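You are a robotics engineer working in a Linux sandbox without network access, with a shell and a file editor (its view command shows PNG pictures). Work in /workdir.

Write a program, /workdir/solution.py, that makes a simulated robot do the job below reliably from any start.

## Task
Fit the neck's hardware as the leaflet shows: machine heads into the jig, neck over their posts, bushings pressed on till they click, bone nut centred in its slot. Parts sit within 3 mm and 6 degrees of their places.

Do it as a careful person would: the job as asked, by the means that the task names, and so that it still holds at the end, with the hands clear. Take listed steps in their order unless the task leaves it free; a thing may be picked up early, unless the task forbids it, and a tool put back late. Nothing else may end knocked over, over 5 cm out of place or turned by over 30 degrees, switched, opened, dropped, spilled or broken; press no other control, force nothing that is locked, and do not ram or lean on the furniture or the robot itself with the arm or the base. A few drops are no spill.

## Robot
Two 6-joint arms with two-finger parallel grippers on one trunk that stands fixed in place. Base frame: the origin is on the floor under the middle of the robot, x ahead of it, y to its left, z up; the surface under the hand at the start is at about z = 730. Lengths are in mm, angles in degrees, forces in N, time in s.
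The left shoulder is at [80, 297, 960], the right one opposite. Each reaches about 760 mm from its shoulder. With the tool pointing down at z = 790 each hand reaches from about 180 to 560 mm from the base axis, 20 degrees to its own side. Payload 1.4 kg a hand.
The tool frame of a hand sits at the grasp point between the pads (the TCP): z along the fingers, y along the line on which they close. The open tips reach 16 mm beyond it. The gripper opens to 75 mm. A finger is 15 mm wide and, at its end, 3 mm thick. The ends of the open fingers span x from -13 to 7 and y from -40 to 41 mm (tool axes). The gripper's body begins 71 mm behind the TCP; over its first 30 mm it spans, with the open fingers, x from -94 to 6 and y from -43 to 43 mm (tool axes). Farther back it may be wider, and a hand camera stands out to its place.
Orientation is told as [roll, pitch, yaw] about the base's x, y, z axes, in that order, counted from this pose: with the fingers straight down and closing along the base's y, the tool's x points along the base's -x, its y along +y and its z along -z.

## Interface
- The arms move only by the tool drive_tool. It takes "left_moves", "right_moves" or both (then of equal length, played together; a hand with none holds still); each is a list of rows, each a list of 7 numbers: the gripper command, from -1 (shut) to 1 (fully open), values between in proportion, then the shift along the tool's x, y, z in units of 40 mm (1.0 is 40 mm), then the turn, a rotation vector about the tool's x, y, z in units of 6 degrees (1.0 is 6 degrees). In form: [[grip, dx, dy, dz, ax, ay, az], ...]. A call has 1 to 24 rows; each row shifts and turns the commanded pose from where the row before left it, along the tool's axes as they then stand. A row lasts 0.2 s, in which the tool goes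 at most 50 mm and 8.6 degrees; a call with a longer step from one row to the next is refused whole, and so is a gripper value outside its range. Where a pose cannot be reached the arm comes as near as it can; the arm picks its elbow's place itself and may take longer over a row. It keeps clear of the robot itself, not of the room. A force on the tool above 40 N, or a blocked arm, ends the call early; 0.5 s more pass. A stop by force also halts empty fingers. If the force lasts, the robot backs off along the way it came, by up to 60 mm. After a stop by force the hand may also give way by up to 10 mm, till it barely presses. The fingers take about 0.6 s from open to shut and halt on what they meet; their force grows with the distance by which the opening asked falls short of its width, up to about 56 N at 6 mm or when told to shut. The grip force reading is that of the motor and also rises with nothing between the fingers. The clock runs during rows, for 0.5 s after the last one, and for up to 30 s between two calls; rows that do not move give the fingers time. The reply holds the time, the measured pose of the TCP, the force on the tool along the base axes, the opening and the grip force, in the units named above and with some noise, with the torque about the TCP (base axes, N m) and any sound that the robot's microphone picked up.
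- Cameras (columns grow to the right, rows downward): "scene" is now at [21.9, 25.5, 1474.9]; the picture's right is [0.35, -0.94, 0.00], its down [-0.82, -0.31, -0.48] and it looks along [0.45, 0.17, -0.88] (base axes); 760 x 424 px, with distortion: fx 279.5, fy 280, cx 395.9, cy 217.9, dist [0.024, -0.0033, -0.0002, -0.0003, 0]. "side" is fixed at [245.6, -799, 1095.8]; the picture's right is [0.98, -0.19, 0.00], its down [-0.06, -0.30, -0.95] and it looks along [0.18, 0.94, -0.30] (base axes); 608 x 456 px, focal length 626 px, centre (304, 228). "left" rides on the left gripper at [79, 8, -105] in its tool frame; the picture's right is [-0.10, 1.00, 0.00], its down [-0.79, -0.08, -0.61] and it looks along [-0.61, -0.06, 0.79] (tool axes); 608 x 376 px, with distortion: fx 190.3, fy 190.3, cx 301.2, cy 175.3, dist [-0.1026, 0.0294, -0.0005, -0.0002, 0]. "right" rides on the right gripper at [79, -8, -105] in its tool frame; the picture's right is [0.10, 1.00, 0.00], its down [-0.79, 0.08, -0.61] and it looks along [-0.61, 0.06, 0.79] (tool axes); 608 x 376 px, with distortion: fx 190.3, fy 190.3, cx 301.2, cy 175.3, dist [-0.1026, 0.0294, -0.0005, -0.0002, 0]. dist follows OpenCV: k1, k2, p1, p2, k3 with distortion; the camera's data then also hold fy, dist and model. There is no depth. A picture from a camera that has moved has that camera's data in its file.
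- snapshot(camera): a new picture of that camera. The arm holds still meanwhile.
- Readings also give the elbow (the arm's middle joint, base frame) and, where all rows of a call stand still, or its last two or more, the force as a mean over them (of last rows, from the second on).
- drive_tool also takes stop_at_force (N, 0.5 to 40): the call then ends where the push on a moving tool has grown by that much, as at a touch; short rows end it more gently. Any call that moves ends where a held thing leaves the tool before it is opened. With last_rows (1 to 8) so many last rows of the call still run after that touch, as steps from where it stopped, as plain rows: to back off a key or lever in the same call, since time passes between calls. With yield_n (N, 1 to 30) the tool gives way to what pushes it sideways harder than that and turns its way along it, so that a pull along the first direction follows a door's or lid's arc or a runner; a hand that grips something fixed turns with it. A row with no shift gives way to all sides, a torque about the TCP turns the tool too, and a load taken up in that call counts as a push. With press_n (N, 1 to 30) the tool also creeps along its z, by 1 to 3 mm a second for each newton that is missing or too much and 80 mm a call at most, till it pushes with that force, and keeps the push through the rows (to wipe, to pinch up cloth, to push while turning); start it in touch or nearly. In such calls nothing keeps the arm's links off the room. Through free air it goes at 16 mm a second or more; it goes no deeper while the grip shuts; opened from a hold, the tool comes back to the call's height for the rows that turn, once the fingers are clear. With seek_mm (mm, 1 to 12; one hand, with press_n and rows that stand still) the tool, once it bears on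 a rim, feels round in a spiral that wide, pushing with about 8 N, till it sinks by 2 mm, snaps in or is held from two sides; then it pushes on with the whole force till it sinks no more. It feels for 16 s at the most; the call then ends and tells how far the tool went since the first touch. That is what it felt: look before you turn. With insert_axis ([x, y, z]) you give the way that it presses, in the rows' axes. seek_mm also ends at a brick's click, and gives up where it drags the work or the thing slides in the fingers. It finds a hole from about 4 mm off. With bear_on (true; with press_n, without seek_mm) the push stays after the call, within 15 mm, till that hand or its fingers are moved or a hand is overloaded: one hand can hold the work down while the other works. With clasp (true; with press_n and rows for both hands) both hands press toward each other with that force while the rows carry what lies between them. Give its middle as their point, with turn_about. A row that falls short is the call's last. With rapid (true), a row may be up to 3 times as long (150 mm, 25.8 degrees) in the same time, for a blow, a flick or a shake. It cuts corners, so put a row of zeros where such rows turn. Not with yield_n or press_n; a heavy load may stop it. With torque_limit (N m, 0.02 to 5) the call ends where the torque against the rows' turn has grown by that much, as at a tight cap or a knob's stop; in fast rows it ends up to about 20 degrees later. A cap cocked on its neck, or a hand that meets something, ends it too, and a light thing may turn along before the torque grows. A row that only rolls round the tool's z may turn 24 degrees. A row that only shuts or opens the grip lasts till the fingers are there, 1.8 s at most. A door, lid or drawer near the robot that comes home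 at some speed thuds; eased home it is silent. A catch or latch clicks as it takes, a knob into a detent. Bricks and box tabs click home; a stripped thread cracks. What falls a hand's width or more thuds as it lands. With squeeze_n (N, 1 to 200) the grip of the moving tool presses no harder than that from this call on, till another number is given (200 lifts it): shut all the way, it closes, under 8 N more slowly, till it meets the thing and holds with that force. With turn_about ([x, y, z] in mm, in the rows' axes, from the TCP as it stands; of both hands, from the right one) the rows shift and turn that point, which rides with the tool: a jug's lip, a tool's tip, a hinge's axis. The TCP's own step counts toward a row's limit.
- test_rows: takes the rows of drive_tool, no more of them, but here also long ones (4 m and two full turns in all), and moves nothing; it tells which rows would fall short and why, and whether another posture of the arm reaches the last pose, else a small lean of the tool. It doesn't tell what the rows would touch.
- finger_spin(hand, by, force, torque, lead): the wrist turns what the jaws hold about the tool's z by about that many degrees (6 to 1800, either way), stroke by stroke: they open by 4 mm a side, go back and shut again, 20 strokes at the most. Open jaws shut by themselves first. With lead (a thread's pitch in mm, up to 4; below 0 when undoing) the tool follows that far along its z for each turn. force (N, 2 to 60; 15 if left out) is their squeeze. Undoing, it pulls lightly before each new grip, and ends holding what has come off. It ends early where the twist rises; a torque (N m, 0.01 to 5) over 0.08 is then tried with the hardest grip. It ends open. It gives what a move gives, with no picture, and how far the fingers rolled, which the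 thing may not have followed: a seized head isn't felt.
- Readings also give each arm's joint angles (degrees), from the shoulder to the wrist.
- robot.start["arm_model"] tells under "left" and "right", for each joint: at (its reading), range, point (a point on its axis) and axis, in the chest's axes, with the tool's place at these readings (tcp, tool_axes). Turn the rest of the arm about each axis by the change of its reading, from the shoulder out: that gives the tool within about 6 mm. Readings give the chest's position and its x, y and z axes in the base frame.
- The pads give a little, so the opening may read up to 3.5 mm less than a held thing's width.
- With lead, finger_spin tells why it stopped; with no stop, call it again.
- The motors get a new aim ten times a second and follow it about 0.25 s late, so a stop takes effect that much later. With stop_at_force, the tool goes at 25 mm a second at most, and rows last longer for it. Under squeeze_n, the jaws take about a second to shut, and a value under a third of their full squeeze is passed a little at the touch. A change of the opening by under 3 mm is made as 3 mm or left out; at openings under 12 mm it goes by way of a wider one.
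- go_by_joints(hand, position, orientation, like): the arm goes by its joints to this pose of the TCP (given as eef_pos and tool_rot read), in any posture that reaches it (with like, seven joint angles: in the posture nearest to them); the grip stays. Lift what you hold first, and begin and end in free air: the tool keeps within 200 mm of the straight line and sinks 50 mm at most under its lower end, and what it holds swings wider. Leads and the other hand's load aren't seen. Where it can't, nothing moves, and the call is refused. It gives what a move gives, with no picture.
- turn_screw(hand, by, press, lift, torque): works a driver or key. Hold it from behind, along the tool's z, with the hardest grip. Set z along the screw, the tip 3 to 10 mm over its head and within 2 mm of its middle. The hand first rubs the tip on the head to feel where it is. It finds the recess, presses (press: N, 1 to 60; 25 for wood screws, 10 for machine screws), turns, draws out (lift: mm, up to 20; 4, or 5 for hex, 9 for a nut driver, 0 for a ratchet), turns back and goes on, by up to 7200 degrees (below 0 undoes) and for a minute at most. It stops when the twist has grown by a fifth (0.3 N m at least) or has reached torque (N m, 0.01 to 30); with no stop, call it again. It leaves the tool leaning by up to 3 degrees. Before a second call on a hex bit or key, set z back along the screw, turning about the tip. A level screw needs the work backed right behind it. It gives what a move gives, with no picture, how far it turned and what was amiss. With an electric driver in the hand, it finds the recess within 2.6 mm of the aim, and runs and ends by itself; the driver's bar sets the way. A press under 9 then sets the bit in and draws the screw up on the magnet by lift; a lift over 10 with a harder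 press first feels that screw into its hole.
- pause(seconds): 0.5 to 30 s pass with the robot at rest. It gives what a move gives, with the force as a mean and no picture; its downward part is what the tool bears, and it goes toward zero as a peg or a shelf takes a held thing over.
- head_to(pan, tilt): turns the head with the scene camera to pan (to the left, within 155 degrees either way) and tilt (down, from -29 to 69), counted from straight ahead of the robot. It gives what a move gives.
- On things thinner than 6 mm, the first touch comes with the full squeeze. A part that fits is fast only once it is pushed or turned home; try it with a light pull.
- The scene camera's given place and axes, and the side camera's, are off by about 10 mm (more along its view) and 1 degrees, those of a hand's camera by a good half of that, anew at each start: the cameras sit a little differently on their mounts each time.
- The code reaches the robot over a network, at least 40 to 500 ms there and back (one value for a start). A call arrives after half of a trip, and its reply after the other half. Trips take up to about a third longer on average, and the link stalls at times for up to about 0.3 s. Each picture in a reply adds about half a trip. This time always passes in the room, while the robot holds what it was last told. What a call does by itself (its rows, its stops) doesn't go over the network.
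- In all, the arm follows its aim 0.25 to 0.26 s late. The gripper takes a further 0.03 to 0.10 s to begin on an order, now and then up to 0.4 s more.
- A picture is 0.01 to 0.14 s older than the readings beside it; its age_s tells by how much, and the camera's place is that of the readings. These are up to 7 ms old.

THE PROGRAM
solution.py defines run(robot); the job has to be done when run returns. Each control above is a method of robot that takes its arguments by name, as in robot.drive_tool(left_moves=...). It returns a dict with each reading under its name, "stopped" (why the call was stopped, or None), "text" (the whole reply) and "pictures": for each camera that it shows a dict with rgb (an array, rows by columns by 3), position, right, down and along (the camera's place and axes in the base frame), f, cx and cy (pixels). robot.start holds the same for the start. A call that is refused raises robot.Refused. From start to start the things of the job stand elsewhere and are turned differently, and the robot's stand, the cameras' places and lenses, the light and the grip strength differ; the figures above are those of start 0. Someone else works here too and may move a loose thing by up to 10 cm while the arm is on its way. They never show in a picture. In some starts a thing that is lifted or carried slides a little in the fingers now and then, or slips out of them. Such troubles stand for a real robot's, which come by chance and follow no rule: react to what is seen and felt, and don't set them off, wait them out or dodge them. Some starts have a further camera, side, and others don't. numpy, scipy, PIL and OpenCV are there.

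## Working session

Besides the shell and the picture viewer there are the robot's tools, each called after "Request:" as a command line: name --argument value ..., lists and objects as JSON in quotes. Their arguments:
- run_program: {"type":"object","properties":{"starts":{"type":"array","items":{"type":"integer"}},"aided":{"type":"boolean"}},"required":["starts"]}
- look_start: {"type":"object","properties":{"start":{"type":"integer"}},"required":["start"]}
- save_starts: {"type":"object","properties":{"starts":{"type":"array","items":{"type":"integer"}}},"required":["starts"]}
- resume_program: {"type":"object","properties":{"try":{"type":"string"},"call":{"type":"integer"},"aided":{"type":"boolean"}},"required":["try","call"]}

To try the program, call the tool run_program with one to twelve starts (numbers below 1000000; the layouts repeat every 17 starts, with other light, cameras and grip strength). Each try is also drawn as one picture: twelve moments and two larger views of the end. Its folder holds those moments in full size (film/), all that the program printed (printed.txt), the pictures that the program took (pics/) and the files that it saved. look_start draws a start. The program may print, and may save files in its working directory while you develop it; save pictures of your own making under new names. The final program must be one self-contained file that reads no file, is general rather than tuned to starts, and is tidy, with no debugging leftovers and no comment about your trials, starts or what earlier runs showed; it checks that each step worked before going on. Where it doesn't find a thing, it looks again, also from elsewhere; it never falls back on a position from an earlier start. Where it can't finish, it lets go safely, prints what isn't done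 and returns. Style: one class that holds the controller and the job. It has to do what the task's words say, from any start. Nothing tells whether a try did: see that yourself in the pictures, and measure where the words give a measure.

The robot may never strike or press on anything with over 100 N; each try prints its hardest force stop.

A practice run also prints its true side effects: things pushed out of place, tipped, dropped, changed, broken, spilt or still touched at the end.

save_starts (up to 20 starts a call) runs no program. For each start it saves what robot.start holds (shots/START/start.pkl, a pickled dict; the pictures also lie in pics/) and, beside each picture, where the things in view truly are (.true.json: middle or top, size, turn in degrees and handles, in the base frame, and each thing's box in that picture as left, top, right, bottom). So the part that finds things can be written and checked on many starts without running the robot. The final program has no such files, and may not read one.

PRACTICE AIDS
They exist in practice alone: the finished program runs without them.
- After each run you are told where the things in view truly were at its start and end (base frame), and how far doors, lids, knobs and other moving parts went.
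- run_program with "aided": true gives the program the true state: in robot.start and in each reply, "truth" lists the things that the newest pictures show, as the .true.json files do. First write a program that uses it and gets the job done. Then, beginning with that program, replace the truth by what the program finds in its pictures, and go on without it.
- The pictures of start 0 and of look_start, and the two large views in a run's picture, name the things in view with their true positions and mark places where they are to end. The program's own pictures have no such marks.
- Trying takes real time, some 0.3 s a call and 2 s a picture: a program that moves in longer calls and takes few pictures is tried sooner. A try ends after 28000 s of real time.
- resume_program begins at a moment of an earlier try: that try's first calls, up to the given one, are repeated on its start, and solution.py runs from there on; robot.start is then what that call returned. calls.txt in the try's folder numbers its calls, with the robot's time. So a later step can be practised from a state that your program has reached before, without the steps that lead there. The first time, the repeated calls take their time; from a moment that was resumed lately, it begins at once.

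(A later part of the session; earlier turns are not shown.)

```bash
cd /workdir && cat src/d_state.py src/f_find.py
```

```text
# ------------------------------------------------------------------ the controller and the job

JOINTS = [0, 1, 3, 4, 5, 6]
STIFFNESS = np.array([80, 80, 80, 10, 10, 10]) * 1000.0   # N mm per radian
FRICTION = np.array([0.42, 0.45, 0.9, 0.9, 0.8, 0.75]) * DEG   # by how much each joint trails
FRICTION_BY_REACH = np.array([0, 0.0023, 0, 0, 0, 0]) * DEG
LEAD_GUESS = np.r_[np.zeros(9), 0.9, np.ones(6)]
LEAD_DOUBT = np.r_[np.full(6, 0.12 * DEG), np.ones(3), 0.8, np.full(6, 0.25)]
LEAD_DRIFT = np.r_[np.full(6, 0.05 * DEG), np.ones(3), 0.1, np.full(6, 0.04)]
LOAD = 9   # the place of the load among the unknowns of the lead
KICK_YIELD = 0.4   # the share of a one-row kick beyond its friction that a wrist joint follows
STRAIGHTEST_ELBOW = 25 * DEG
TRAVEL_HEIGHT = 100.0
EASY_POSTURE = np.array([0, 35, 95, 45, 90, 0]) * DEG
WANDER = spread(1.2, 0.25)   # what the model of an arm's errors leaves unexplained
LYING = spread((1, 1, 0), (0, 0, 1))   # the ways in which a thing slides on a level top


class Job:
    """The robot, what is known of it and of the things, and the steps of the job."""

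    def __init__(self, robot):
        self.robot = robot
        self.reply = robot.start
        self.nodes, self.clicks = [], 0
        self.cover = np.zeros((0, 0))
        self.hands = [self.new_hand(name) for name in ("left", "right")]
        self.head_camera = self.new_node("scene", None, flat(), np.zeros(6))
        self.board = self.new_node("board", None, flat(), np.zeros(6), board_shape())
        self.jig = self.new_node("jig", self.board, flat(), np.zeros(6), jig_shape())
        self.neck, self.nut = self.new_part(NECK), self.new_part(NUT)
        self.heads, self.bushings = ([self.new_part(sort) for _ in range(6)] for sort in (HEAD, BUSHING))
        self.stands, self.watcher = [], None

    # ---- what is known: a tree of frames with a joint covariance

    def new_node(self, name, parent, local, sigma, form=None):
        size = len(self.cover)
        node = SimpleNamespace(name=name, parent=parent, local=local, form=form, errors=None, found=False,
                               slot=slice(size, size + len(sigma)), number=len(self.nodes))
        self.cover = np.pad(self.cover, (0, len(sigma)))
        self.cover[node.slot, node.slot] = np.diag(sigma ** 2)
        self.nodes.append(node)
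        return node

    def new_part(self, sort):
        part = self.new_node(sort.name, self.board, flat(), np.zeros(6), sort.forms[0])
        part.kind, part.seat, part.clicked = sort, None, False
        return part

    @property
    def things(self):
        """The things whose places are known."""
        return [node for node in self.nodes if node.found]

    def new_hand(self, name):
        """An arm's unknowns: local error, base error, and each joint's offset, scale and flex."""
        start = self.robot.start
        model, chest = start["arm_model"][name], np.array(start["chest position"])
        sigma = np.r_[WANDER, spread(9, 0.5), np.repeat([2.2, 0.8, 1.0], 6) * DEG]
        hand = self.new_node(name, None, None, sigma)
        hand.errors = np.zeros(len(sigma))
        hand.zero, hand.limits = (np.array(model[key])[JOINTS] * DEG for key in ("at", "range"))
        hand.pivots, hand.axes = np.array(model["point"])[JOINTS] + chest, np.array(model["axis"])[JOINTS]
        hand.axes /= np.linalg.norm(hand.axes, axis=1, keepdims=True)
        hand.home = pose(model["tcp"] + chest, Rotation.from_matrix(np.array(model["tool_axes"]).T).as_matrix())
        hand.q, hand.aim = self.joints_read(hand), self.pose_read(hand)
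        hand.lead, hand.lead_cover = LEAD_GUESS.copy(), np.diag(LEAD_DOUBT ** 2)
        hand.kick, hand.grip = np.full((2, 6), 1.2 * DEG), 1.0
        mount = invert(hand.aim) @ camera_pose(start["pictures"][name])
        hand.eye, hand.camera = mount[:3, 3], self.new_node(name, hand, mount, spread((4, 4, 8), 0.5))
        return hand

    def place(self, node):
        if node is None:
            return np.eye(4)
        if node.errors is not None:
            return self.true_tool(node, node.q)[0]
        return self.place(node.parent) @ node.local

    def slack(self, node):
        """How a frame moves, along its own axes, with each of the unknowns."""
        out = np.zeros((6, len(self.cover)))
        if node is None:
            return out
        if node.errors is not None:
            place, jacobian, terms = self.true_tool(node, node.q)
            world = np.hstack([np.eye(6), adjoint(pose(-place[:3, 3])), *(jacobian * terms[:, None])])
            out[:, node.slot] = np.kron(np.eye(2), place[:3, :3].T) @ world
            return out
        out[:, node.slot] = np.eye(6)
        return out + adjoint(invert(node.local)) @ self.slack(node.parent)

    def between(self, frame, node):
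        """Pose of a node in another's frame, and how it changes with the unknowns."""
        seen = invert(self.place(frame)) @ self.place(node)
        return seen, self.slack(node) - adjoint(invert(seen)) @ self.slack(frame)

    def learn(self, sense, prior, change, weight):
        """Takes in a change that was found, with this weight, in what `sense` makes of the unknowns."""
        link = self.cover @ sense.T
        step = link @ np.linalg.solve(prior, change)
        self.cover -= link @ np.linalg.solve(np.eye(len(prior)) + weight @ prior, weight) @ link.T
        self.cover = (self.cover + self.cover.T) / 2
        for node in self.nodes:
            if node.errors is not None:
                node.errors = node.errors + step[node.slot]
            else:
                node.local = node.local @ twist(step[node.slot])

    def attach(self, node, parent):
        """From now on a thing moves with another."""
        node.local, sense = self.between(parent, node)
        node.parent = parent
        change = np.eye(len(self.cover))
        change[node.slot] = sense
        self.cover = change @ self.cover @ change.T

    def doubt(self, node, sigma, frame=np.eye(4)):
        """Allows that a thing has moved by about this much, told in a frame on it."""
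        self.cover[node.slot, node.slot] += adjoint(frame) * sigma ** 2 @ adjoint(frame).T

    def loosen(self, thing, shift):
        """Allows that a thing has moved by about this many mm, in the ways that are open to it."""
        size = np.ptp(thing.form.points, axis=0).max()
        angle = shift * min(2.5, 160 / size)
        if thing.parent.errors is not None:
            sigma = spread(np.array([1, 0.3, 1]) * shift, np.array([0.5, 1, 0.7]) * angle)
            self.doubt(thing, sigma, invert(thing.local) @ pose(thing.kind.pad))
            if thing is self.neck:
                self.doubt(thing, spread(0, (0, 2 * shift, 0)), flat(z=13))
        else:
            lying = thing.parent is self.board and lean_of(thing.local) < 1
            self.doubt(thing, spread(shift, angle) * (LYING > 0 if lying else 1), pose(thing.form.points.mean(0)))

    def suppose(self, node, parent, local, sigma):
        """Forgets where a thing was, and takes it to be about here."""
        node.parent, node.local = parent, local
        self.cover[node.slot] = self.cover[:, node.slot] = 0
        self.doubt(node, sigma)

    # ---- seeing

    def view(self, camera, lens=None):
        """A picture, good for as long as the camera stays where it is."""
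        lens = lens or self.robot.snapshot(camera=camera.name)["pictures"][camera.name]
        hand = camera.parent
        if hand is not None:
            if np.linalg.norm(carry(self.pose_read(hand), hand.eye) - lens["position"]) > 0.55:
                self.take(self.robot.pause(seconds=0.5))   # the arm has crept on since it was read
            hand.eye = carry(invert(self.pose_read(hand)), lens["position"])
        image = cv2.GaussianBlur(lens["rgb"].astype("f4"), (0, 0), 0.6)
        return SimpleNamespace(camera=camera, lens=lens, image=image)

    def scene(self, camera):
        solid = [(thing.form, thing) for thing in self.things]
        solid += [(gripper_shape(self.opening(hand), 1.0), hand) for hand in self.hands]
        back = invert(self.place(camera))
        return [(form, back @ self.place(node)) for form, node in solid]

    def match(self, view, nodes, edges=None):
        """Lays the edges of some things on a picture. Tells for each the share of edges found."""
        start, senses = zip(*(self.between(view.camera, node) for node in nodes))
        sense, count = np.vstack(senses), 6 * len(nodes)
        sizes = [min(np.abs(node.form.corners).max(), 300) if node.form else 40 for node in nodes]
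        floor = np.concatenate([spread(0.1, 0.1 / size / DEG) for size in sizes])
        prior = sense @ self.cover @ sense.T + np.diag(floor ** 2)
        # Each thing has one more unknown: how far its bright faces bleed into dark ones.
        stiff = np.eye(count + len(nodes)) / 0.2 ** 2
        stiff[:count, :count] = np.linalg.inv(prior)
        found = np.zeros(len(stiff))
        others = [] if edges else [item for item, thing in zip(self.scene(view.camera), self.things + self.hands)
                                   if all(thing is not node for node in nodes)]

        def gather(shown=None):
            places = [place @ twist(found[6 * i:6 * i + 6]) for i, place in enumerate(start)]
            if shown is None:
                scene = others + [(node.form, place) for node, place in zip(nodes, places)]
                shown = [edges(place) if edges else showing_edges(view.lens, node.form, place, scene)
                         for node, place in zip(nodes, places)]
            parts = [edge_motion(view.lens, place, *part[:2]) for place, part in zip(places, shown)]
            owner = np.repeat(np.arange(len(nodes)), [len(part[0]) for part in parts])
            pixels, normals, lengths, own = (np.concatenate(column) for column in zip(*parts))
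            motion = (own[:, :, None] * np.eye(len(nodes))[owner][:, None, :, None]).reshape(len(own), 2, count)
            return shown, owner, pixels, normals, lengths, motion, np.vstack([part[2] for part in shown])

        shown, owner, pixels, normals, lengths, motion, steps = gather()
        result = SimpleNamespace(share=np.zeros(len(nodes)), length=np.zeros(len(nodes)), lesson=None)
        if len(owner) < 8:
            return result
        values, vectors = np.linalg.eigh(prior)
        root = vectors * np.sqrt(np.maximum(values, 0))
        if np.percentile(np.linalg.norm(motion @ root, axis=(1, 2)), 80) > 2.0:
            found[:count] = root @ best_shift(view.image, pixels, normals, steps, motion @ root)
            shown = None
        for reach, afresh in ((4, False), (3, False), (2.5, True), (2, False), (2, False)):
            shown, owner, pixels, normals, lengths, motion, steps = gather(None if afresh else shown)
            if len(owner) < 8:
                return result
            offsets, clear = edge_offsets(view.image, pixels, normals, steps, reach)
            bleed = -np.clip(steps.mean(1) / 120, -1, 1)[:, None] * np.eye(len(nodes))[owner]
            rows = np.c_[np.einsum("ni,nik->nk", normals, motion), bleed]
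            offsets += rows[:, :count] @ found[:count]
            trust = np.minimum(lengths, 5) / 5 / (0.5 ** 2 + 0.3 ** 2 * (motion[:, :, 0::6] ** 2 + motion[:, :, 1::6] ** 2).sum((1, 2)))
            for _ in range(3):
                weights = trust * clear / (1 + ((offsets - rows @ found) / (0.28 * reach)) ** 2)
                weight = rows.T @ (rows * weights[:, None])
                found = np.linalg.solve(stiff + weight, rows.T @ (weights * offsets))
        hits = clear * (np.abs(offsets - rows @ found) < 1.0)
        lengths = lengths * np.minimum(np.linalg.norm(steps, axis=1) / 150, 1)
        result.length = np.bincount(owner, lengths, len(nodes))
        result.share = np.bincount(owner, hits * lengths, len(nodes)) / (result.length + 1e-6)
        weight = weight[:count, :count] - weight[:count, count:] @ np.linalg.solve(
            (weight + stiff)[count:, count:], weight[count:, :count])
        result.surprise = np.sqrt(found[:count] @ stiff[:count, :count] @ found[:count])
        result.lesson = sense, prior, found[:count], weight
        result.pixels, result.hits = pixels, hits
        return result

    def track(self, view, *things, play=4.0):
        """Finds things where they are expected, else within some play. Tells for each whether it shows."""
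        result = self.match(view, things)
        weak = [thing for thing, share, length in zip(things, result.share, result.length)
                if share < 0.6 and length > 20 and thing is not self.board]
        if weak:
            cover = self.cover.copy()
            for thing in weak:
                self.loosen(thing, play)
            second = self.match(view, things)
            if (second.share - result.share).sum() > 0.12:
                result = second
            else:
                self.cover = cover
        if result.share @ result.length < max(0.4 * result.length.sum(), 12):
            return np.zeros(len(things), bool)
        self.learn(*result.lesson)
        return result.share > 0.4

    def look(self, hand):
        """Takes a picture with a hand's camera, and finds the big things in it."""
        view = self.view(hand.camera)
        view.settled = self.track(view, *[thing for thing in (self.board, self.jig, self.neck) if thing.found]).any()
        return view

    def calibrate_camera(self, hand, view):
        """Finds how a camera sits on its hand from the outline of the fingers."""
        opening = self.opening(hand)
        result = self.match(view, [hand], lambda place: finger_edges(view.lens, place, opening))
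        if result.share[0] > 0.5:
            self.learn(*result.lesson)


    # ---- finding things

    def overview(self):
        """Finds the board, the neck and the jig with the head's camera."""
        for hand in self.hands:
            self.park(hand)
        for direction in (None, (15, 58), (-15, 58), (0, 45), (40, 50), (-40, 50)):
            if direction:
                self.take(self.robot.head_to(pan=direction[0], tilt=direction[1]))
            view = self.view(self.head_camera)
            self.suppose(self.head_camera, None, camera_pose(view.lens), spread((10, 10, 15), 1.0))
            if self.find_big_things(view):
                return
        raise RuntimeError("the board, the jig or the neck is not to be seen")

    def find_big_things(self, view):
        level = flat(450, 0, TABLE_HEIGHT + BOARD_THICKNESS)
        felt = felt_in(view, invert(self.place(view.camera)) @ level)
        if felt is None:
            return False
        self.suppose(self.board, None, level @ felt, spread((5, 5, 3), (0.05, 0.05, 0.5)))
        taken = []
        for thing, height, top in ((self.neck, 14, 19), (self.jig, 0, 12)):
            frame = self.between(view.camera, self.board)[0] @ flat(z=height + top)
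            yaws = np.add.outer((0, 180), np.arange(-30, 31, 1.5)).ravel()
            places = [place for _, _, place in
                      sightings(view, frame, (340, 500), 4.0, yaws, RED, [stamp(thing.form, flat(), 4.0, 12)])
                      if all(abs(carry(invert(other) @ place, (0, 250, 0))[0]) > 50 for other in taken)]
            if not places:
                return False
            taken.append(places[0])
            self.suppose(thing, self.board, flat(z=height) @ places[0], spread((0, 0, 0.3), 0.03))
            self.doubt(thing, LYING * [4, 6, 0, 0, 0, 1], flat(y=250))
        self.board.found = self.neck.found = self.jig.found = True
        self.track(view, self.neck, self.jig)
        for thing in (self.neck, self.jig):
            self.attach(thing, None)
        self.doubt(self.board, LYING * [10, 10, 0, 0, 0, 1.5])
        for thing in (self.neck, self.jig):
            self.attach(thing, self.board)
        self.track(view, self.board)
        return (self.match(view, [self.board, self.jig, self.neck]).share > (0.75, 0.65, 0.55)).all()

    def look_down_at(self, point, hands=None, distance=120.0):
        """Brings a camera over a point of the board, as nearly straight over it as the arms allow."""
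        poses = holding(carry(self.place(self.board), point), (0, 0, distance), LEVEL_GRIPS)
        hand, goal = self.easiest(hands or self.hands, poses, ((TILTS + 5) / 20) ** 2)
        if hand is None:
            return None
        self.make_way(hand)
        hand.grip = 1.0
        self.travel(hand, goal)
        return self.look(hand)

    def search(self, parts, near=None):
        """Looks over the board from one place after another till these parts are all found."""
        stations = [(-30, y, 0) for y in (-320, -190, -60, 70)]
        stations += [(x, y, 0) for x in (-110, 70) for y in (-390, -260, -130, 0, 130, 260)]
        if near is not None:
            stations = [(*near[:2], 0)] + sorted(stations, key=lambda at: np.linalg.norm(at - near))
        for station in stations:
            sought = [part for part in parts if not part.found]
            view = self.look_down_at(station) if sought else None
            if view is not None and view.settled:
                for sort in (HEAD, BUSHING, NUT):
                    self.find_parts(view, [part for part in sought if part.kind is sort], station, near is None)
        for part in parts:
            if not part.found:
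                raise RuntimeError("a %s is not to be found" % part.name)

    def find_parts(self, view, parts, station, as_laid_out):
        """Finds as many of these parts of one kind as show in a picture round a point of the board."""
        if not parts:
            return
        sort, tried, dismissed = parts[0].kind, [], []
        level = flat(*station[:2], sort.level + STAND_HEIGHT * (as_laid_out and sort is not HEAD))
        stamps = [stamp(form, flat(), 1.5, 6) for form in sort.forms]
        eye = self.between(self.board, view.camera)[0]
        yaws = np.arange(0, sort.yaw_range, 7.5) - 90 * (sort is NUT)
        for score, number, seen in sightings(view, invert(eye) @ level, (150, 150), 1.5, yaws, sort.tint, stamps):
            if not parts or len(tried) > 7 or score < sort.likeness:
                break
            points = carry(level @ seen, sort.forms[number].points)
            middle = points.mean(0)
            if (sum(np.linalg.norm(middle - at) < 12 for at in tried) > 1
                    or any(np.linalg.norm(middle - at) < 8 for at in dismissed)):
                continue
            others = [thing for thing in self.things[1:] if as_laid_out or thing.name not in ("jig", "neck")]
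            hidden = cast(self.scene(view.camera)[-2:], np.zeros(3), carry(invert(eye), points))[0] < 1
            if hidden.mean() > 0.05 or self.ground_under(points, others).max() > -20:
                dismissed.append(middle)
                continue
            tried.append(middle)
            if self.choose(view, parts[0], self.guesses(parts[0], level @ seen, eye[:3, 3], as_laid_out)):
                parts = parts[1:]

    def ground_under(self, points, things):
        """The height of these things under points of the board's frame."""
        return heights([(thing.form, self.between(self.board, thing)[0]) for thing in things], points)[0]

    def guesses(self, part, seen, eye, as_laid_out):
        """The ways in which a part may lie whose top shows at a pose: (shape, pose, sigma)."""
        sort, ray = part.kind, seen[:3, 3] - eye
        upright = seen @ flat(z=-sort.level)
        if as_laid_out and sort is not HEAD:
            return [(sort.forms[0], upright, spread((2.5, 2.5, 1.5), (0.5, 0.5, 4 * (sort is NUT))))]
        ground = self.ground_under(carry(upright, sort.forms[0].corners), self.things)
        leans, sigma = [np.zeros(3)], spread((2.5, 2.5, 0.2), (0.2, 0.2, 5 * (sort is not BUSHING)))
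        if np.ptp(ground) > 2:
            offsets = carry(upright, sort.forms[0].corners) - carry(upright, sort.forms[0].corners).mean(0)
            axis = np.cross((ground - ground.mean()) @ offsets, UP)
            leans, sigma = np.outer((0, 10, 20), axis / np.linalg.norm(axis) * DEG), spread((3, 3, 2), 5)
        found = []
        for form in sort.forms:
            for lean in leans:
                place = pose(upright[:3, 3], turn(lean) @ upright[:3, :3])
                corners = carry(place, form.corners)
                rise = (self.ground_under(corners, self.things) - corners[:, 2]).max()
                found.append((form, pose(ray * rise / ray[2]) @ place, sigma))
        return found

    def choose(self, view, part, guesses, need=0.6):
        """Takes the guess that fits a picture best as a part's place, if it fits well enough."""
        def tried(form, place, sigma):
            part.form = form
            self.suppose(part, self.board, place, np.zeros(6))
            self.doubt(part, sigma, pose(form.points.mean(0)))
            return self.match(view, [part])
        results = [tried(*guess) for guess in guesses]
        best = int(np.argmax([result.share[0] * (result.length[0] > 20) for result in results]))
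        part.found = results[best].share[0] > need and results[best].length[0] > 20
        if part.found:
            self.learn(*tried(*guesses[best]).lesson)
        return part.found
```

```bash
cd /workdir && cat src/b_shapes.py src/c_image.py
```

```text
# ------------------------------------------------------------------ shapes of the things

COLOURS = {
    "unknown": (np.nan,) * 3, "table": (225, 190, 140), "felt": (75, 125, 95),
    "ply": (230, 190, 125), "ply side": (105, 80, 45), "steel": (180, 185, 190),
    "black": (50, 50, 55), "cork": (215, 155, 95), "cork side": (125, 85, 50),
    "maple": (230, 190, 105), "maple side": (125, 95, 40), "rosewood": (110, 80, 68),
    "rosewood side": (55, 35, 22), "hole": (55, 40, 22), "bone": (235, 235, 228),
    "bone side": (160, 160, 148), "ivory": (240, 235, 205),
    "chrome": (225, 225, 220), "mirror": (105, 125, 100), "brass": (215, 175, 65),
    "brass side": (80, 85, 25), "peg": (95, 70, 45)}
MATERIALS = list(COLOURS)
PALETTE = np.array(list(COLOURS.values()), float)

BOARD_HALF = (165.0, 370.0)
TABLE_HEIGHT, BOARD_THICKNESS, STAND_HEIGHT = 730.0, 9.0, 8.0
POST_ROW, POST_PITCH, POST_HEIGHT = 21.0, 37.0, 37.0
POCKET_FLOOR, POCKET_RIM = 15.0, 21.0
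HOUSING_HEIGHT = 11.0
STOCK_THICKNESS = 14.0
NUT_SLOT = (0.0, 91.7, 20.0)

# The outline of a finger: tool z, outer y, back edge x, inner y (y counted from the pad).
FINGER = np.array([
    (15, 2.79, -7.2, 0.20), (12, 3.46, -9.9, 0.19), (8, 4.23, -13.5, 0.20), (3, 5.13, -18.0, 0.20),
    (-3, 6.14, -23.0, 0.48), (-10, 7.41, -28.8, 0.81), (-18, 10.36, -35.1, 1.43),
    (-27, 14.23, -42.0, 2.04), (-36, 17.97, -48.8, 2.59), (-44, 21.32, -54.8, 3.07)])
FINGER_FRONT, FINGER_TIP = 5.85, 16.0


def box(x0, x1, y0, y1, corner=0.0):
    (x0, x1), (y0, y1), c = sorted((x0, x1)), sorted((y0, y1)), corner
    if not c:
        return [(x0, y0), (x1, y0), (x1, y1), (x0, y1)]
    return [(x0 + c, y0), (x1 - c, y0), (x1, y0 + c), (x1, y1 - c),
            (x1 - c, y1), (x0 + c, y1), (x0, y1 - c), (x0, y0 + c)]


def disc(x, y, radius, sides=14):
    angle = np.arange(sides) * 2 * np.pi / sides
    radius *= 2 / (1 + np.cos(np.pi / sides))
    return np.c_[x + radius * np.cos(angle), y + radius * np.sin(angle)]


def prism(outline, low, high, top, side=None, edges="top bottom upright", step=3.0):
    """A convex solid over an anticlockwise outline, with points along the named edges."""
    outline = np.array(outline, float)
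    count = len(outline)
    lower, upper = (np.c_[outline, np.full(count, z)] for z in (low, high))
    sides = np.cross(np.roll(lower, -1, 0) - lower, UP)
    normals = np.vstack([UP, -UP, sides / np.linalg.norm(sides, axis=1, keepdims=True)])
    ends = {"top": (upper, np.roll(upper, -1, 0)), "bottom": (lower, np.roll(lower, -1, 0)),
            "upright": (lower, upper)}
    samples = []
    for name in edges.split():
        for a, b in zip(*ends[name]):
            length = np.linalg.norm(b - a)
            n = max(1, round(length / step))
            samples += [np.r_[a + (b - a) * (i + 0.5) / n, (b - a) / n] for i in range(n)]
    return (np.c_[normals, (normals * np.vstack([upper[0], lower[0], lower])).sum(1)],
            [top] + [side or top] * (count + 1), samples, np.vstack([lower, upper]))


def hull(points, material):
    planes = np.unique(ConvexHull(points).equations.round(5), axis=0) * [1, 1, 1, -1]
    return planes, [material] * len(planes), [], np.array(points, float)


def shape(solids):
    """Joins solids: their planes, the planes' materials, edge points and edge pieces."""
    samples = np.array([s for solid in solids for s in solid[2]]).reshape(-1, 6)
    return SimpleNamespace(
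        planes=np.vstack([solid[0] for solid in solids]),
        materials=np.array([MATERIALS.index(m) for solid in solids for m in solid[1]]),
        first=np.cumsum([0] + [len(solid[0]) for solid in solids[:-1]]),
        corners=np.vstack([solid[3] for solid in solids]),
        points=samples[:, :3], pieces=samples[:, 3:])


def board_shape():
    x, y = BOARD_HALF
    return shape([prism(box(-x - 20, 3000, -3000, 3000), -30, -BOARD_THICKNESS, "table", edges=""),
                  prism(box(-x, x, -y, y), -BOARD_THICKNESS, 0, "felt", "ply side", "top", 8)])


def jig_shape():
    """Origin under the middle of the pockets, y toward the heel."""
    solids = [prism(box(-48, 48, -75, 75, 3), 0, 12, "ply", "ply side", "top bottom", 5),
              prism(box(-36, 36, 70, 572), 0, 12, "ply", "ply side", "top bottom", 8),
              prism(box(-39, 39, -56, 56), 12, POCKET_FLOOR, "steel", edges="top", step=4),
              prism(box(-29, 29, 493.5, 553.5), 12, 26, "cork", "cork side", step=4)]
    near, far, half, wall = 11.55, 34.35, 10.4, 3.7
    walls = [(near - wall, near, -half, half), (near - wall, far + wall, -half - wall, -half),
             (near - wall, far + wall, half, half + wall), (far, far + wall, -1, half),
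             (far, far + wall, -half, -9)]
    for side in (-1, 1):
        solids.append(prism(box(side * 29.5, side * 35.5, 507, 546), 12, 37.5, "black", step=4))
        solids += [prism(box(side * x0, side * x1, y + y0, y + y1), POCKET_FLOOR, POCKET_RIM, "black",
                         step=4) for y in (-POST_PITCH, 0, POST_PITCH) for x0, x1, y0, y1 in walls]
    return shape(solids)


def neck_shape():
    """Origin under the middle of the holes, y toward the heel."""
    stock = [(4, -78), (35, -62), (37, 58), (24, 72), (-24, 72), (-37, 58), (-35, -52), (-30, -68.5)]
    rims = "top bottom"
    solids = [
        prism(stock, 0, STOCK_THICKNESS, "maple", "maple side", rims, 4),
        prism([(-24, 72), (24, 72), (21.5, 86), (-21.5, 86)], 0, STOCK_THICKNESS, "maple",
              "maple side", rims, 4),
        prism([(-21.5, 85.3), (21.5, 85.3), (28, 558.4), (-28, 558.4)], 8, 19.9, "maple side", edges=""),
        prism([(-21.55, 94.55), (21.55, 94.55), (28.05, 558.4), (-28.05, 558.4)], 19, 25, "rosewood",
              "rosewood side", "top", 8),
        prism(box(-21.6, 21.6, 85.2, 88.7), 19.9, 24.7, "rosewood", "rosewood side", rims, 4)]
    solids += [prism(disc(x, y, 5.0), STOCK_THICKNESS - 1, STOCK_THICKNESS + 0.02, "hole", edges="top")
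               for x in (-POST_ROW, POST_ROW) for y in (-POST_PITCH, 0, POST_PITCH)]
    frets = 94.7 + 648.5 * (1 - 2 ** (-np.arange(23) / 12))
    solids += [prism(disc(0, frets[n - 1:n + 1].mean(), 3.2, 8), 24, 25.03, "bone", edges="top")
               for n in (3, 5, 7, 9, 15, 17, 19, 21)]
    return shape(solids)


def head_shape(shaft):
    """Origin under the post, x toward the key, whose shaft runs at y = shaft."""
    return shape([
        prism(box(-8.2, 12.1, -9.2, 9.2), 0, 9.8, "chrome", "mirror", "top", 2.5),
        prism(disc(0, 0, 4.5, 8), 9.8, 15, "unknown", edges=""),
        prism(disc(0, 0, 2.85, 10), 15, POST_HEIGHT - 3, "mirror", edges="upright"),
        prism(disc(0, 0, 2.15, 8), POST_HEIGHT - 1.6, POST_HEIGHT - 0.1, "chrome", edges="top", step=2),
        prism(box(13, 27.5, shaft - 1.45, shaft + 1.45), 7.3, 8.3, "chrome", edges="top", step=2.5),
        prism(box(27.2, 40.8, shaft - 9.35, shaft + 9.35, 1.9), 7.4, 8.1, "ivory", edges="top bottom", step=2.5)])


def bushing_shape():
    """Origin in the middle of the shank's end."""
    return shape([prism(disc(0, 0, 4.7), 0, 7, "brass side", edges="upright", step=2),
                  prism(disc(0, 0, 7.5), 7, 9.5, "brass side", edges="", step=2),
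                  prism(disc(0, 0, 6.75), 9, 10, "brass", edges="top", step=2),
                  prism(disc(0, 0, 2.95, 12), 9, 10.02, "hole", edges="top", step=2)])


def nut_shape():
    """Origin in the middle of the underside, x along its length."""
    return shape([prism(box(-21.5, 21.5, -2.5, 2.5), 0, 10, "bone", "bone side", step=2.5)])


def gripper_shape(opening, grow=0.0, with_camera=False):
    """Fingers and body in the tool frame, the fingers grown by a margin."""
    outline = np.vstack([(FINGER_TIP, 2.6, -6.5, 0.2), FINGER, (-58, 28, -100, 3)])
    solids = [prism(box(-100, 8, -48, 48), -100, -58, "unknown", edges="")]
    if with_camera:
        solids.append(prism(box(8, 106, -24, 24), -150, -102, "unknown", edges=""))
    for side in (-1, 1):
        for part in (outline[[0, 4, 6]], outline[[6, 10]], outline[10:]):
            points = [(x, side * (opening / 2 + y), z + grow) for z, outer, back, inner in part
                      for x in (FINGER_FRONT + grow, back - grow) for y in (inner - grow, outer + grow)]
            solids.append(hull(points, "unknown"))
    return shape(solids)


def cast(scene, origin, rays):
    """How far along each ray the (shape, pose) pairs are first hit, and on which material."""
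    depth, material = np.full(len(rays), np.inf), np.zeros(len(rays), int)
    for form, place in scene:
        start, way = carry(invert(place), origin), rays @ place[:3, :3]
        way[np.abs(way) < 1e-9] = 1e-9
        ends = (np.array([form.corners.min(0), form.corners.max(0)])[:, None] - start) / way
        near = np.flatnonzero(ends.min(0).max(1) < np.minimum(ends.max(0).min(1), depth))
        if not len(near):
            continue
        slope = (way[near] @ form.planes[:, :3].T).astype("f4")
        slope[np.abs(slope) < 1e-7] = 1e-7
        reach = (form.planes[:, 3] - form.planes[:, :3] @ start).astype("f4") / slope
        inward = np.where(slope < 0, reach, -np.inf)
        enter = np.maximum.reduceat(inward, form.first, 1)
        leave = np.minimum.reduceat(np.where(slope > 0, reach, np.inf), form.first, 1)
        first = np.where((enter < leave) & (enter > 0), enter, np.inf).min(1)
        hit = first < depth[near]
        depth[near[hit]] = first[hit]
        material[near[hit]] = form.materials[np.abs(inward[hit] - first[hit, None]).argmin(1)]
    return depth, material


def distance(form, points):
    """Lower bound of each point's distance from a shape; below zero inside."""
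    outside = points.astype("f4") @ form.planes[:, :3].T.astype("f4") - form.planes[:, 3].astype("f4")
    return np.maximum.reduceat(outside, form.first, -1).min(-1)


def grid_of(x, y):
    return np.stack(np.broadcast_arrays(x, y[:, None], 0.0), -1)


def heights(scene, points):
    """Height and material of a scene's top, over or under each point."""
    eye = UP * 20000
    depth, material = cast(scene, eye, (points.reshape(-1, 3) * [1, 1, 0] - eye) / eye[2])
    return (eye[2] - depth).reshape(points.shape[:-1]), material.reshape(points.shape[:-1])


# ------------------------------------------------------------------ pictures

GREEN, RED, PALE, YELLOW = np.array([(-1, 1.5, -0.5), (1, -0.3, 0), (0, 0, 1), (1, 0, -1)], "f4")


def project(lens, points):
    """Pixels of points given in the camera's frame."""
    x, y = (points[..., i] / np.maximum(points[..., 2], 1e-3) for i in (0, 1))
    k1, k2, p1, p2, k3 = lens.get("dist", np.zeros(5))
    r = np.minimum(x * x + y * y, 12)
    bend = 1 + r * (k1 + r * (k2 + r * k3))
    u = x * bend + 2 * p1 * x * y + p2 * (r + 2 * x * x)
    v = y * bend + p1 * (r + 2 * y * y) + 2 * p2 * x * y
    return np.stack([lens["f"] * u + lens["cx"], lens.get("fy", lens["f"]) * v + lens["cy"]], -1)


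def in_picture(lens, points, margin=3):
    pixels = project(lens, points)
    size = np.array(lens["rgb"].shape[1::-1])
    return ((points[..., 2] > 15) & (np.hypot(points[..., 0], points[..., 1]) < 2.2 * points[..., 2])
            & (pixels > margin).all(-1) & (pixels < size - 1 - margin).all(-1))


def camera_pose(lens):
    axes = np.array([lens["right"], lens["down"], lens["along"]], float).T
    return pose(lens["position"], Rotation.from_matrix(axes).as_matrix())


def showing_edges(lens, form, place, scene):
    """The edge points of a shape that show in a picture, and the step in colour across each.

    The shape's place and those in the scene are given in the camera's frame."""
    points = carry(place, form.points)
    across = np.cross(points, form.pieces @ place[:3, :3].T)[:, :2]
    size = np.linalg.norm(across, axis=1)
    facing = size > 0.2 * np.linalg.norm(points, axis=1) * np.linalg.norm(form.pieces, axis=1)
    i = np.flatnonzero(in_picture(lens, points) & facing)
    rays = points[i] / points[i, 2:]
    pixel = np.c_[across[i] / size[i, None], np.zeros(len(i))] / lens["f"]
    depth, material = cast(scene, np.zeros(3), np.vstack([rays + pixel * k for k in (1.2, -1.2, 0.15, -0.15)]))
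    material = material.reshape(4, -1)
    colour = PALETTE[material]
    wide, close = np.nan_to_num(colour[0] - colour[1]), np.nan_to_num(colour[2] - colour[3])
    strength = np.linalg.norm(close, axis=1)
    good = ((depth.reshape(4, -1)[2:].min(0) > points[i, 2] * 0.996 - 0.4) & (strength > 35)
            & (np.linalg.norm(close - wide, axis=1) < 0.5 * strength)
            & ((material != MATERIALS.index("mirror")).all(0) | (material == MATERIALS.index("chrome")).any(0)))
    return form.points[i[good]], form.pieces[i[good]], wide[good]


def finger_edges(lens, place, opening):
    """Like showing_edges, for the outline of the two fingers."""
    z = np.linspace(14.5, -43, 48)
    outer, back, inner = (np.interp(-z, -FINGER[:, 0], FINGER[:, i]) for i in (1, 2, 3))
    front = np.full(len(z), FINGER_FRONT)
    points, pieces = [], []
    for side in (-1, 1):
        curves = [np.c_[x, side * (opening / 2 + y), z]
                  for x, y in ((front, outer), (back, inner), (front, inner))]
        out, rear, fore = (project(lens, carry(place, curve)) for curve in curves)
        shown = [z < np.inf] + [(side * (a[:, 0] - np.interp(a[:, 1], b[:, 1], b[:, 0])) < -0.3)
                                & (a[:, 1] < out[-1, 1] - 8) for a, b in ((rear, fore), (fore, rear))]
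        for curve, keep, way in zip(curves, shown, (side, -side, -side)):
            points.append(curve[keep])
            pieces.append(np.gradient(curve, axis=0)[keep] * way)
    points = np.vstack(points)
    return points, np.vstack(pieces), np.tile([-90.0, -110.0, -90.0], (len(points), 1))


def edge_motion(lens, place, points, pieces):
    """Pixels of edge points, their normals, lengths, and how they move with a twist of the shape."""
    seen = carry(place, points)
    pixels = project(lens, seen)
    slope = np.stack([project(lens, seen + axis * 0.02) - pixels for axis in place[:3, :3].T], 2) / 0.02
    along = np.einsum("nij,nj->ni", slope, pieces)
    length = np.linalg.norm(along, axis=1) + 1e-9
    normals = np.c_[-along[:, 1], along[:, 0]] / length[:, None]
    return pixels, normals, length, np.concatenate([slope, np.cross(points[:, None], slope)], 2)


def edge_offsets(image, pixels, normals, steps, reach):
    """How far along its normal each expected colour step is found, and how clearly (0 to 1)."""
    offsets = np.arange(-reach - 1, reach + 1.01, 0.5)
    line = pixels[:, None] + normals[:, None] * offsets[None, :, None]
    sideways = normals[:, None, ::-1] * [1, -1]
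    colours = sum(cv2.remap(image, (line + sideways * k).astype("f4"), None, cv2.INTER_LINEAR,
                            borderMode=cv2.BORDER_REPLICATE) for k in (-0.8, 0, 0.8)) / 3
    level = np.einsum("nkc,nc->nk", colours, steps / (steps ** 2).sum(1, keepdims=True))
    rise = (level[:, 4:] - level[:, :-4] + level[:, 3:-1] - level[:, 1:-3]) / 2
    offsets, before, here, after = offsets[3:-3], rise[:, :-2], rise[:, 1:-1], rise[:, 2:]
    peaks = np.where((here >= before) & (here > after), here, 0)
    best = (np.arange(len(pixels)),
            (np.minimum(peaks, 0.6) * np.exp(-0.5 * (offsets / reach) ** 2)).argmax(1))
    a, b, c = before[best], here[best], after[best]
    fine = 0.25 * np.clip((a - c) / np.minimum(a - 2 * b + c, -1e-6), -1, 1)
    return offsets[best[1]] + fine, np.clip((peaks[best] - 0.07) / 0.18, 0, 1)


def best_shift(image, pixels, normals, steps, motion):
    """Searches normally distributed unknowns for the values that lay edge points on their edges.

    motion tells how each point moves in the picture for one standard deviation of each unknown."""
    random = np.random.RandomState(0)
    keep = random.permutation(len(pixels))[:220]
    pixels, motion = pixels[keep], motion[keep]
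    wanted = (normals[:, :, None] * (steps / (steps ** 2).sum(1, keepdims=True))[:, None])[keep]
    wanted = wanted.reshape(-1, 6).astype("f4")
    mean, cover = np.zeros(motion.shape[2]), np.eye(motion.shape[2]) * 1.7
    for _ in range(12):
        scatter = np.sqrt(np.einsum("nik,kl,nil->", motion, cover, motion) / len(keep))
        blur = np.clip(scatter / 4, 0.8, 3.5)
        soft = cv2.GaussianBlur(image, (0, 0), blur)
        slopes = np.concatenate([cv2.Sobel(soft, -1, *way, ksize=1) for way in ((1, 0), (0, 1))], 2)
        slopes[[0, -1]] = slopes[:, [0, -1]] = 0
        tries = random.multivariate_normal(mean, cover, 1500)
        u, v = (np.clip(pixels[:, i] + tries @ motion[:, i].T + 0.5, 0, image.shape[1 - i] - 1).astype(int)
                for i in (0, 1))
        rise = np.einsum("snk,nk->sn", slopes[v, u], wanted) * np.hypot(blur, 1) * 1.25
        score = np.clip(rise, -0.1, 0.5).mean(1) - 0.002 * (tries ** 2).sum(1)
        best = tries[np.argsort(-score)[:80]]
        mean, cover = best.mean(0), np.cov(best.T) * 1.2
        if scatter < 1.2:
            break
    return mean


def stamp(form, rest, cell, margin):
    """A shape in a resting pose as seen from above on the felt, and the place of that picture's corner."""
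    corners = np.clip(carry(rest, form.corners), *np.percentile(carry(rest, form.points), [0, 100], axis=0))
    x, y = (np.arange(corners[:, i].min() - margin, corners[:, i].max() + margin, cell / 2) for i in (0, 1))
    colours = PALETTE[heights([(form, rest)], grid_of(x, y))[1]]
    colours = np.where(np.isnan(colours), COLOURS["felt"], colours).astype("f4")
    return cv2.GaussianBlur(colours, (0, 0), 1.5)[::2, ::2], (x[0], y[0])


def top_view(lens, image, frame, half, cell):
    """A picture laid out on the plane z = 0 of a frame that is given in the camera's frame."""
    x, y = (np.arange(-size, size, cell) for size in half)
    points = carry(frame, grid_of(x, y))
    top = cv2.remap(image.astype("f4"), project(lens, points).astype("f4"), None, cv2.INTER_LINEAR)
    top[~in_picture(lens, points)] = np.median(image[::8, ::8])
    return top


def felt_in(view, frame):
    """The pose of the board's green top in the plane z = 0 of a frame, or None."""
    cell, half = 5.0, np.array([700, 900])
    green = top_view(view.lens, view.image @ GREEN, frame, half, cell)
    mask = cv2.medianBlur((green > max(12, 0.5 * np.percentile(green, 99))).astype("u1"), 3)
    mask = cv2.morphologyEx(mask, cv2.MORPH_CLOSE, np.ones((23, 23)))
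    for outline in cv2.findContours(mask, cv2.RETR_EXTERNAL, cv2.CHAIN_APPROX_SIMPLE)[0]:
        middle, size, angle = cv2.minAreaRect(outline)
        if np.abs(np.sort(size) * cell / 2 - BOARD_HALF).max() < 25:
            angle += 90 * (size[0] > size[1])
            return flat(*(np.array(middle) * cell - half), yaw=(angle + 90) % 180 - 90)
    return None


def sightings(view, frame, half, cell, yaws, tint, stamps):
    """Where stamps match the top view of a picture, compared in one tint: (score, stamp, pose), best first."""
    image, found = view.image @ tint, []
    for yaw in yaws:
        top = top_view(view.lens, image, frame @ flat(yaw=yaw), half, cell)
        for number, (colours, corner) in enumerate(stamps):
            template = (colours @ tint).astype("f4")
            contrast = cv2.matchTemplate(top, template, cv2.TM_CCOEFF) / template.var() / template.size
            score = cv2.matchTemplate(top, template, cv2.TM_CCOEFF_NORMED) * np.clip(contrast / 0.4, 0, 1)
            for peak in np.argwhere((score > 0.35) & (score == cv2.dilate(score, np.ones((9, 9))))):
                place = flat(yaw=yaw) @ flat(*(peak[::-1] * cell - half - corner))
                found.append((score[tuple(peak)], number, place))
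    return sorted(found, key=lambda item: -item[0])
```

```bash
cd /workdir && cat dev/dbg.py dev/y2.py dev/off.py mk.py rep.py
```

```text
import pickle,time,os,traceback
np.set_printoptions(suppress=True,linewidth=220,precision=2)
LOG=open('log.txt','w')
def P(*a): print(*a,file=LOG,flush=True)
def six(v): return np.r_[v[:3],v[3:]/DEG].round(2)
def desc(t): return f"[{t[0,3]:.1f} {t[1,3]:.1f} {t[2,3]:.1f} y{yaw_of(t):.1f} l{lean_of(t):.1f}]"
def tdesc(t): return f"[{t[0,3]:.1f} {t[1,3]:.1f} {t[2,3]:.1f} y{wrap(yaw_of(t)+180):.0f} t{np.arcsin(t[2,0]*-1)/DEG:.0f}]"
CONST={k:globals()[k] for k in('HEAD','BUSHING','NUT','NECK','TREBLE','BASS')}
CONST.update(BF=BUSHING.forms[0],NF=NUT.forms[0],KF=NECK.forms[0],JF=jig_shape(),OF=board_shape())
class Pk(pickle.Pickler):
    def persistent_id(s,o):
        if isinstance(o,SimpleNamespace):
            for k,v in CONST.items():
                if v is o: return k
class Up(pickle.Unpickler):
    def persistent_load(s,k): return CONST[k]
def save(o,f): Pk(open(f,'wb')).dump(o)
def load(f): return Up(open(f,'rb')).load()
def nm(n): return n.name[:4].replace('mach','treb' if n.form is TREBLE else 'bass')+str(n.number)
class Counted:
    def __init__(s,robot,job): s._r,s._j=robot,job;s.start=robot.start;s.Refused=robot.Refused
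    def __getattr__(s,k):
        def f(**a):
            s._j.calls+=1;t=time.time();r=getattr(s._r,k)(**a);s._j.spent[k]=s._j.spent.get(k,0)+np.array([1,time.time()-t])
            if r.get('truth') and k=='snapshot': s._j.truth=r['truth']
            return r
        return f
class Dev(Job):
    def __init__(s,robot):
        s.n=0;s.truth=robot.start.get('truth');s.calls=0;s.spent={};s.setup(robot);super().__init__(s.robot);s.jig.form=CONST['JF'];s.board.form=CONST['OF']
    def setup(s,robot): s.t0=time.process_time();os.makedirs('im',exist_ok=True);s.cur=None;s.robot=Counted(robot,s)
    def snap(s): return dict({k:v for k,v in vars(s).items() if k not in('robot','cur','t0','trouble')},reply=dict(s.reply,pictures=None,truth=None))
    def flush(s):
        if s.cur is not None: cv2.imwrite(f'im/{s.cur.n:03d}.jpg',s.cur.draw[...,::-1],[1,88])
    def view(s,camera,lens=None):
        s.flush();v=super().view(camera,lens);v.n=s.n;s.n+=1;v.draw=cv2.resize(v.lens['rgb'],None,fx=2,fy=2,interpolation=cv2.INTER_CUBIC);s.cur=v
        P(f'VIEW {v.n} {camera.name} t={s.reply["time_s"]} call={s.calls} cpu={time.process_time()-s.t0:.0f}',tdesc(s.place(camera.parent)))
        save(dict(lens=v.lens,cam=camera.number,state=s.snap()),f'im/{v.n:03d}.pkl')
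        return v
    def match(s,view,nodes,*a,**k):
        r=super().match(view,nodes,*a,**k)
        if r.lesson is not None:
            s.last=r.pixels,r.hits
            P('    match',*[nm(n) for n in nodes],r.share.round(2),r.length.round(0),'surp %.1f'%r.surprise,six(r.lesson[2][:6]))
        else: P('    match',*[nm(n) for n in nodes],'unseen')
        s.lessons=getattr(view,'lessons',[])+[r];view.lessons=s.lessons
        return r
    def learn(s,*a):
        for r in getattr(s.cur,'lessons',[]):
            if r.lesson is not None and r.lesson[0] is a[0]:
                for u,h in zip(r.pixels,r.hits): cv2.circle(s.cur.draw,(int((u[0]*2+.5)*8),int((u[1]*2+.5)*8)),7,(255,0,0) if h>.5 else (0,0,255),-1,cv2.LINE_AA,3)
        s.lessons=None;super().learn(*a)
    def snap(s): return dict({k:v for k,v in vars(s).items() if k not in('robot','cur','t0','trouble','lessons','last')},reply=dict(s.reply,pictures=None,truth=None))
    def take(s,reply):
        super().take(reply)
        x=[l for l in reply['text'].split('\n') if l and not l.startswith(('left_','right_','time_s','chest','head pan','left joints','right joints','stops so far'))]
        if x or reply['stopped']: P('   !!',reply['stopped'],x)
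    def versus(s,p):
        if not s.truth: return ''
        key={'machine head':'machine','bushing':'bushing','nut':'nut','neck':'neck','jig':'jig'}[p.name]
        mid={'machine':[16,2 if p.form is TREBLE else -2,18.5],'bushing':[0,0,5],'nut':[0,0,5],'neck':[0,240.2,12.5],'jig':[0,249.2,19]}[key]
        c=carry(s.place(p),mid);b=[t for t in s.truth if 'board' in t['name']]
        if b: c=carry(flat(*b[0]['centre'][:2],739)@invert(s.place(s.board)),c)
        T=sorted([t for t in s.truth if key in t['name']],key=lambda t:np.linalg.norm(t['centre']-c))
        return f"err {(c-T[0]['centre']).round(1)} true {T[0]['name'][:4]} {T[0]['centre']} y{T[0]['yaw']} l{T[0]['tilt']}" if T else 'not shown'
    def track(s,view,*things,**k):
        r=super().track(view,*things,**k)
        if len(things)==1 and things[0] is not s.board: P('     ',nm(things[0]),r[0],desc(s.between(s.board,things[0])[0]),s.versus(things[0]))
        elif s.neck.parent in s.hands or s.watcher: P('      neck',desc(s.between(s.jig,s.neck)[0]),s.versus(s.neck))
        return r
    def choose(s,view,part,*a,**k):
        r=super().choose(view,part,*a,**k);P('   choose',nm(part),r,desc(part.local),s.versus(part) if r else '');return r
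    def follow(s,hand,path,*a,**k):
        super().follow(hand,path,*a,**k);P('    moved',len(path),'short',((path[-1]-hand.q)/DEG).round(2),gap(s.true_tool(hand,path[-1])[0],s.place(hand))[:3].round(1),'F',s.reply[hand.name+'_contact_force'])
    def trim(s,hand,goal,point,tol):
        c=s.calls;r=super().trim(hand,goal,point,tol);ch=s.steer(hand,goal,point)*[0,0,0,1,1,1]
        P(f'    trim {r:.1f} ->',(s.point_jacobian(hand,point)[:2]@ch).round(2),'yaw %.2f'%(ch[5]/DEG),s.calls-c,'kicks',(hand.kick[:,3:]/DEG).ravel().round(1));return r
    def plan(s,part,base,seat,*a,**k):
        t=time.process_time();r=super().plan(part,base,seat,*a,**k)
        P('PLAN',nm(part),desc(s.place(part)),r[0].name,'from',tdesc(s.place(part)@r[1]),'to',nm(r[2]),tdesc(s.place(r[2])@r[3]@r[1]),'cpu %.1f'%(time.process_time()-t));return r
    def mark(s,tag):
        P(f'MARK {tag} call={s.calls} t={s.reply["time_s"]}');save(dict(state=s.snap()),f'im/c{s.calls}.pkl')
    def carry_on(s,part,base,seat,*a,**k):
        s.mark('carry')
        try: r=super().carry_on(part,base,seat,*a,**k)
        except RuntimeError as e: P('TROUBLE',e);raise
        P('CARRIED',nm(part),r);return r
    def search(s,parts,near=None):
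        s.searches=getattr(s,'searches',0)+1
        if s.searches>globals().get('MAXSEARCH',3): raise KeyError('too many searches')
        super().search(parts,near)
    def press(s,b):
        s.mark('press');super().press(b);P('PRESSED',nm(b),s.versus(b))
    def push(s,hand,point,force):
        a=s.place(hand);super().push(hand,point,force);P('   push',force,(hand.q/DEG).round(),tdesc(a),'moved',six(gap(s.place(hand)@pose(point),a@pose(point))),'clicks',s.clicks)
    def release(s,hand,part,base):
        P('   release',nm(part),'on',nm(base),desc(s.between(base,part)[0]),'w',s.opening(hand));super().release(hand,part,base)
    def set_fingers(s,hand,o):
        super().set_fingers(hand,o);P('    fingers',o,'->',s.opening(hand))
    def attach(s,node,parent):
        super().attach(node,parent)
        if parent is not None and parent.errors is not None: P('   in hand',nm(node),carry(node.local,carry(node.kind.grips[0,0],node.kind.pad))-node.kind.pad)
def run(robot):
    if 'RESUME' in globals():
        j=Dev.__new__(Dev);vars(j).update(load('/workdir/runs/'+RESUME)['state']);j.setup(robot);j.spent={}
    else: j=Dev(robot)
    try: script(j)
    except Exception: P(traceback.format_exc());print(traceback.format_exc()[-600:])
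    j.flush();j.mark('end');P('cpu',time.process_time()-j.t0,j.spent)
MAXSEARCH=2
def script(j):
    if not j.stands:
        j.survey()
        for p in j.things[1:]: P('FOUND',nm(p),desc(p.local),j.versus(p))
    j.work()
import sys,pickle,json,glob,os
os.makedirs('/tmp/off',exist_ok=True)
src=''.join(open(f).read() for f in sorted(glob.glob('/workdir/src/*.py')))+'\n'+open('/workdir/dev/dbg.py').read()
os.chdir('/tmp/off');exec(src)
class Fake:
    class Refused(Exception): pass
    def __init__(s,start): s.start=start
def from_start(k):
    st=pickle.load(open(f'/workdir/shots/{k}/start.pkl','rb'));j=Dev(Fake(st));j.truth=json.load(open(f'/workdir/shots/{k}/pics/000_scene.true.json'))['things'];return j
def from_view(f):
    d=load('/workdir/runs/'+f);j=Dev.__new__(Dev);vars(j).update(d['state']);j.setup(Fake({}))
    if 'lens' not in d: return j,None
    v=j.view(j.nodes[d['cam']],d['lens']);return j,v
import sys,glob
s=''.join(open(f).read() for f in sorted(glob.glob('src/*.py')))
if len(sys.argv)>1: s+='\n\n'+open('dev/dbg.py').read()+'\n'+open(sys.argv[1]).read()
open('solution.py','w').write(s)
open('core.py','w').write(''.join(open(f).read() for f in sorted(glob.glob('src/*.py'))))
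def rep(f,*pairs):
    f=f if '/' in f else 'src/'+f
    s=open('/workdir/'+f).read()
    for a,b in pairs:
        assert a in s,(f,a)
        s=s.replace(a,b)
    open('/workdir/'+f,'w').write(s)
def cut(f,a,b,new):
    f=f if '/' in f else 'src/'+f
    s=open('/workdir/'+f).read();i=s.index(a);k=s.index(b,i) if b else len(s)
    open('/workdir/'+f,'w').write(s[:i]+new+s[k:])
```

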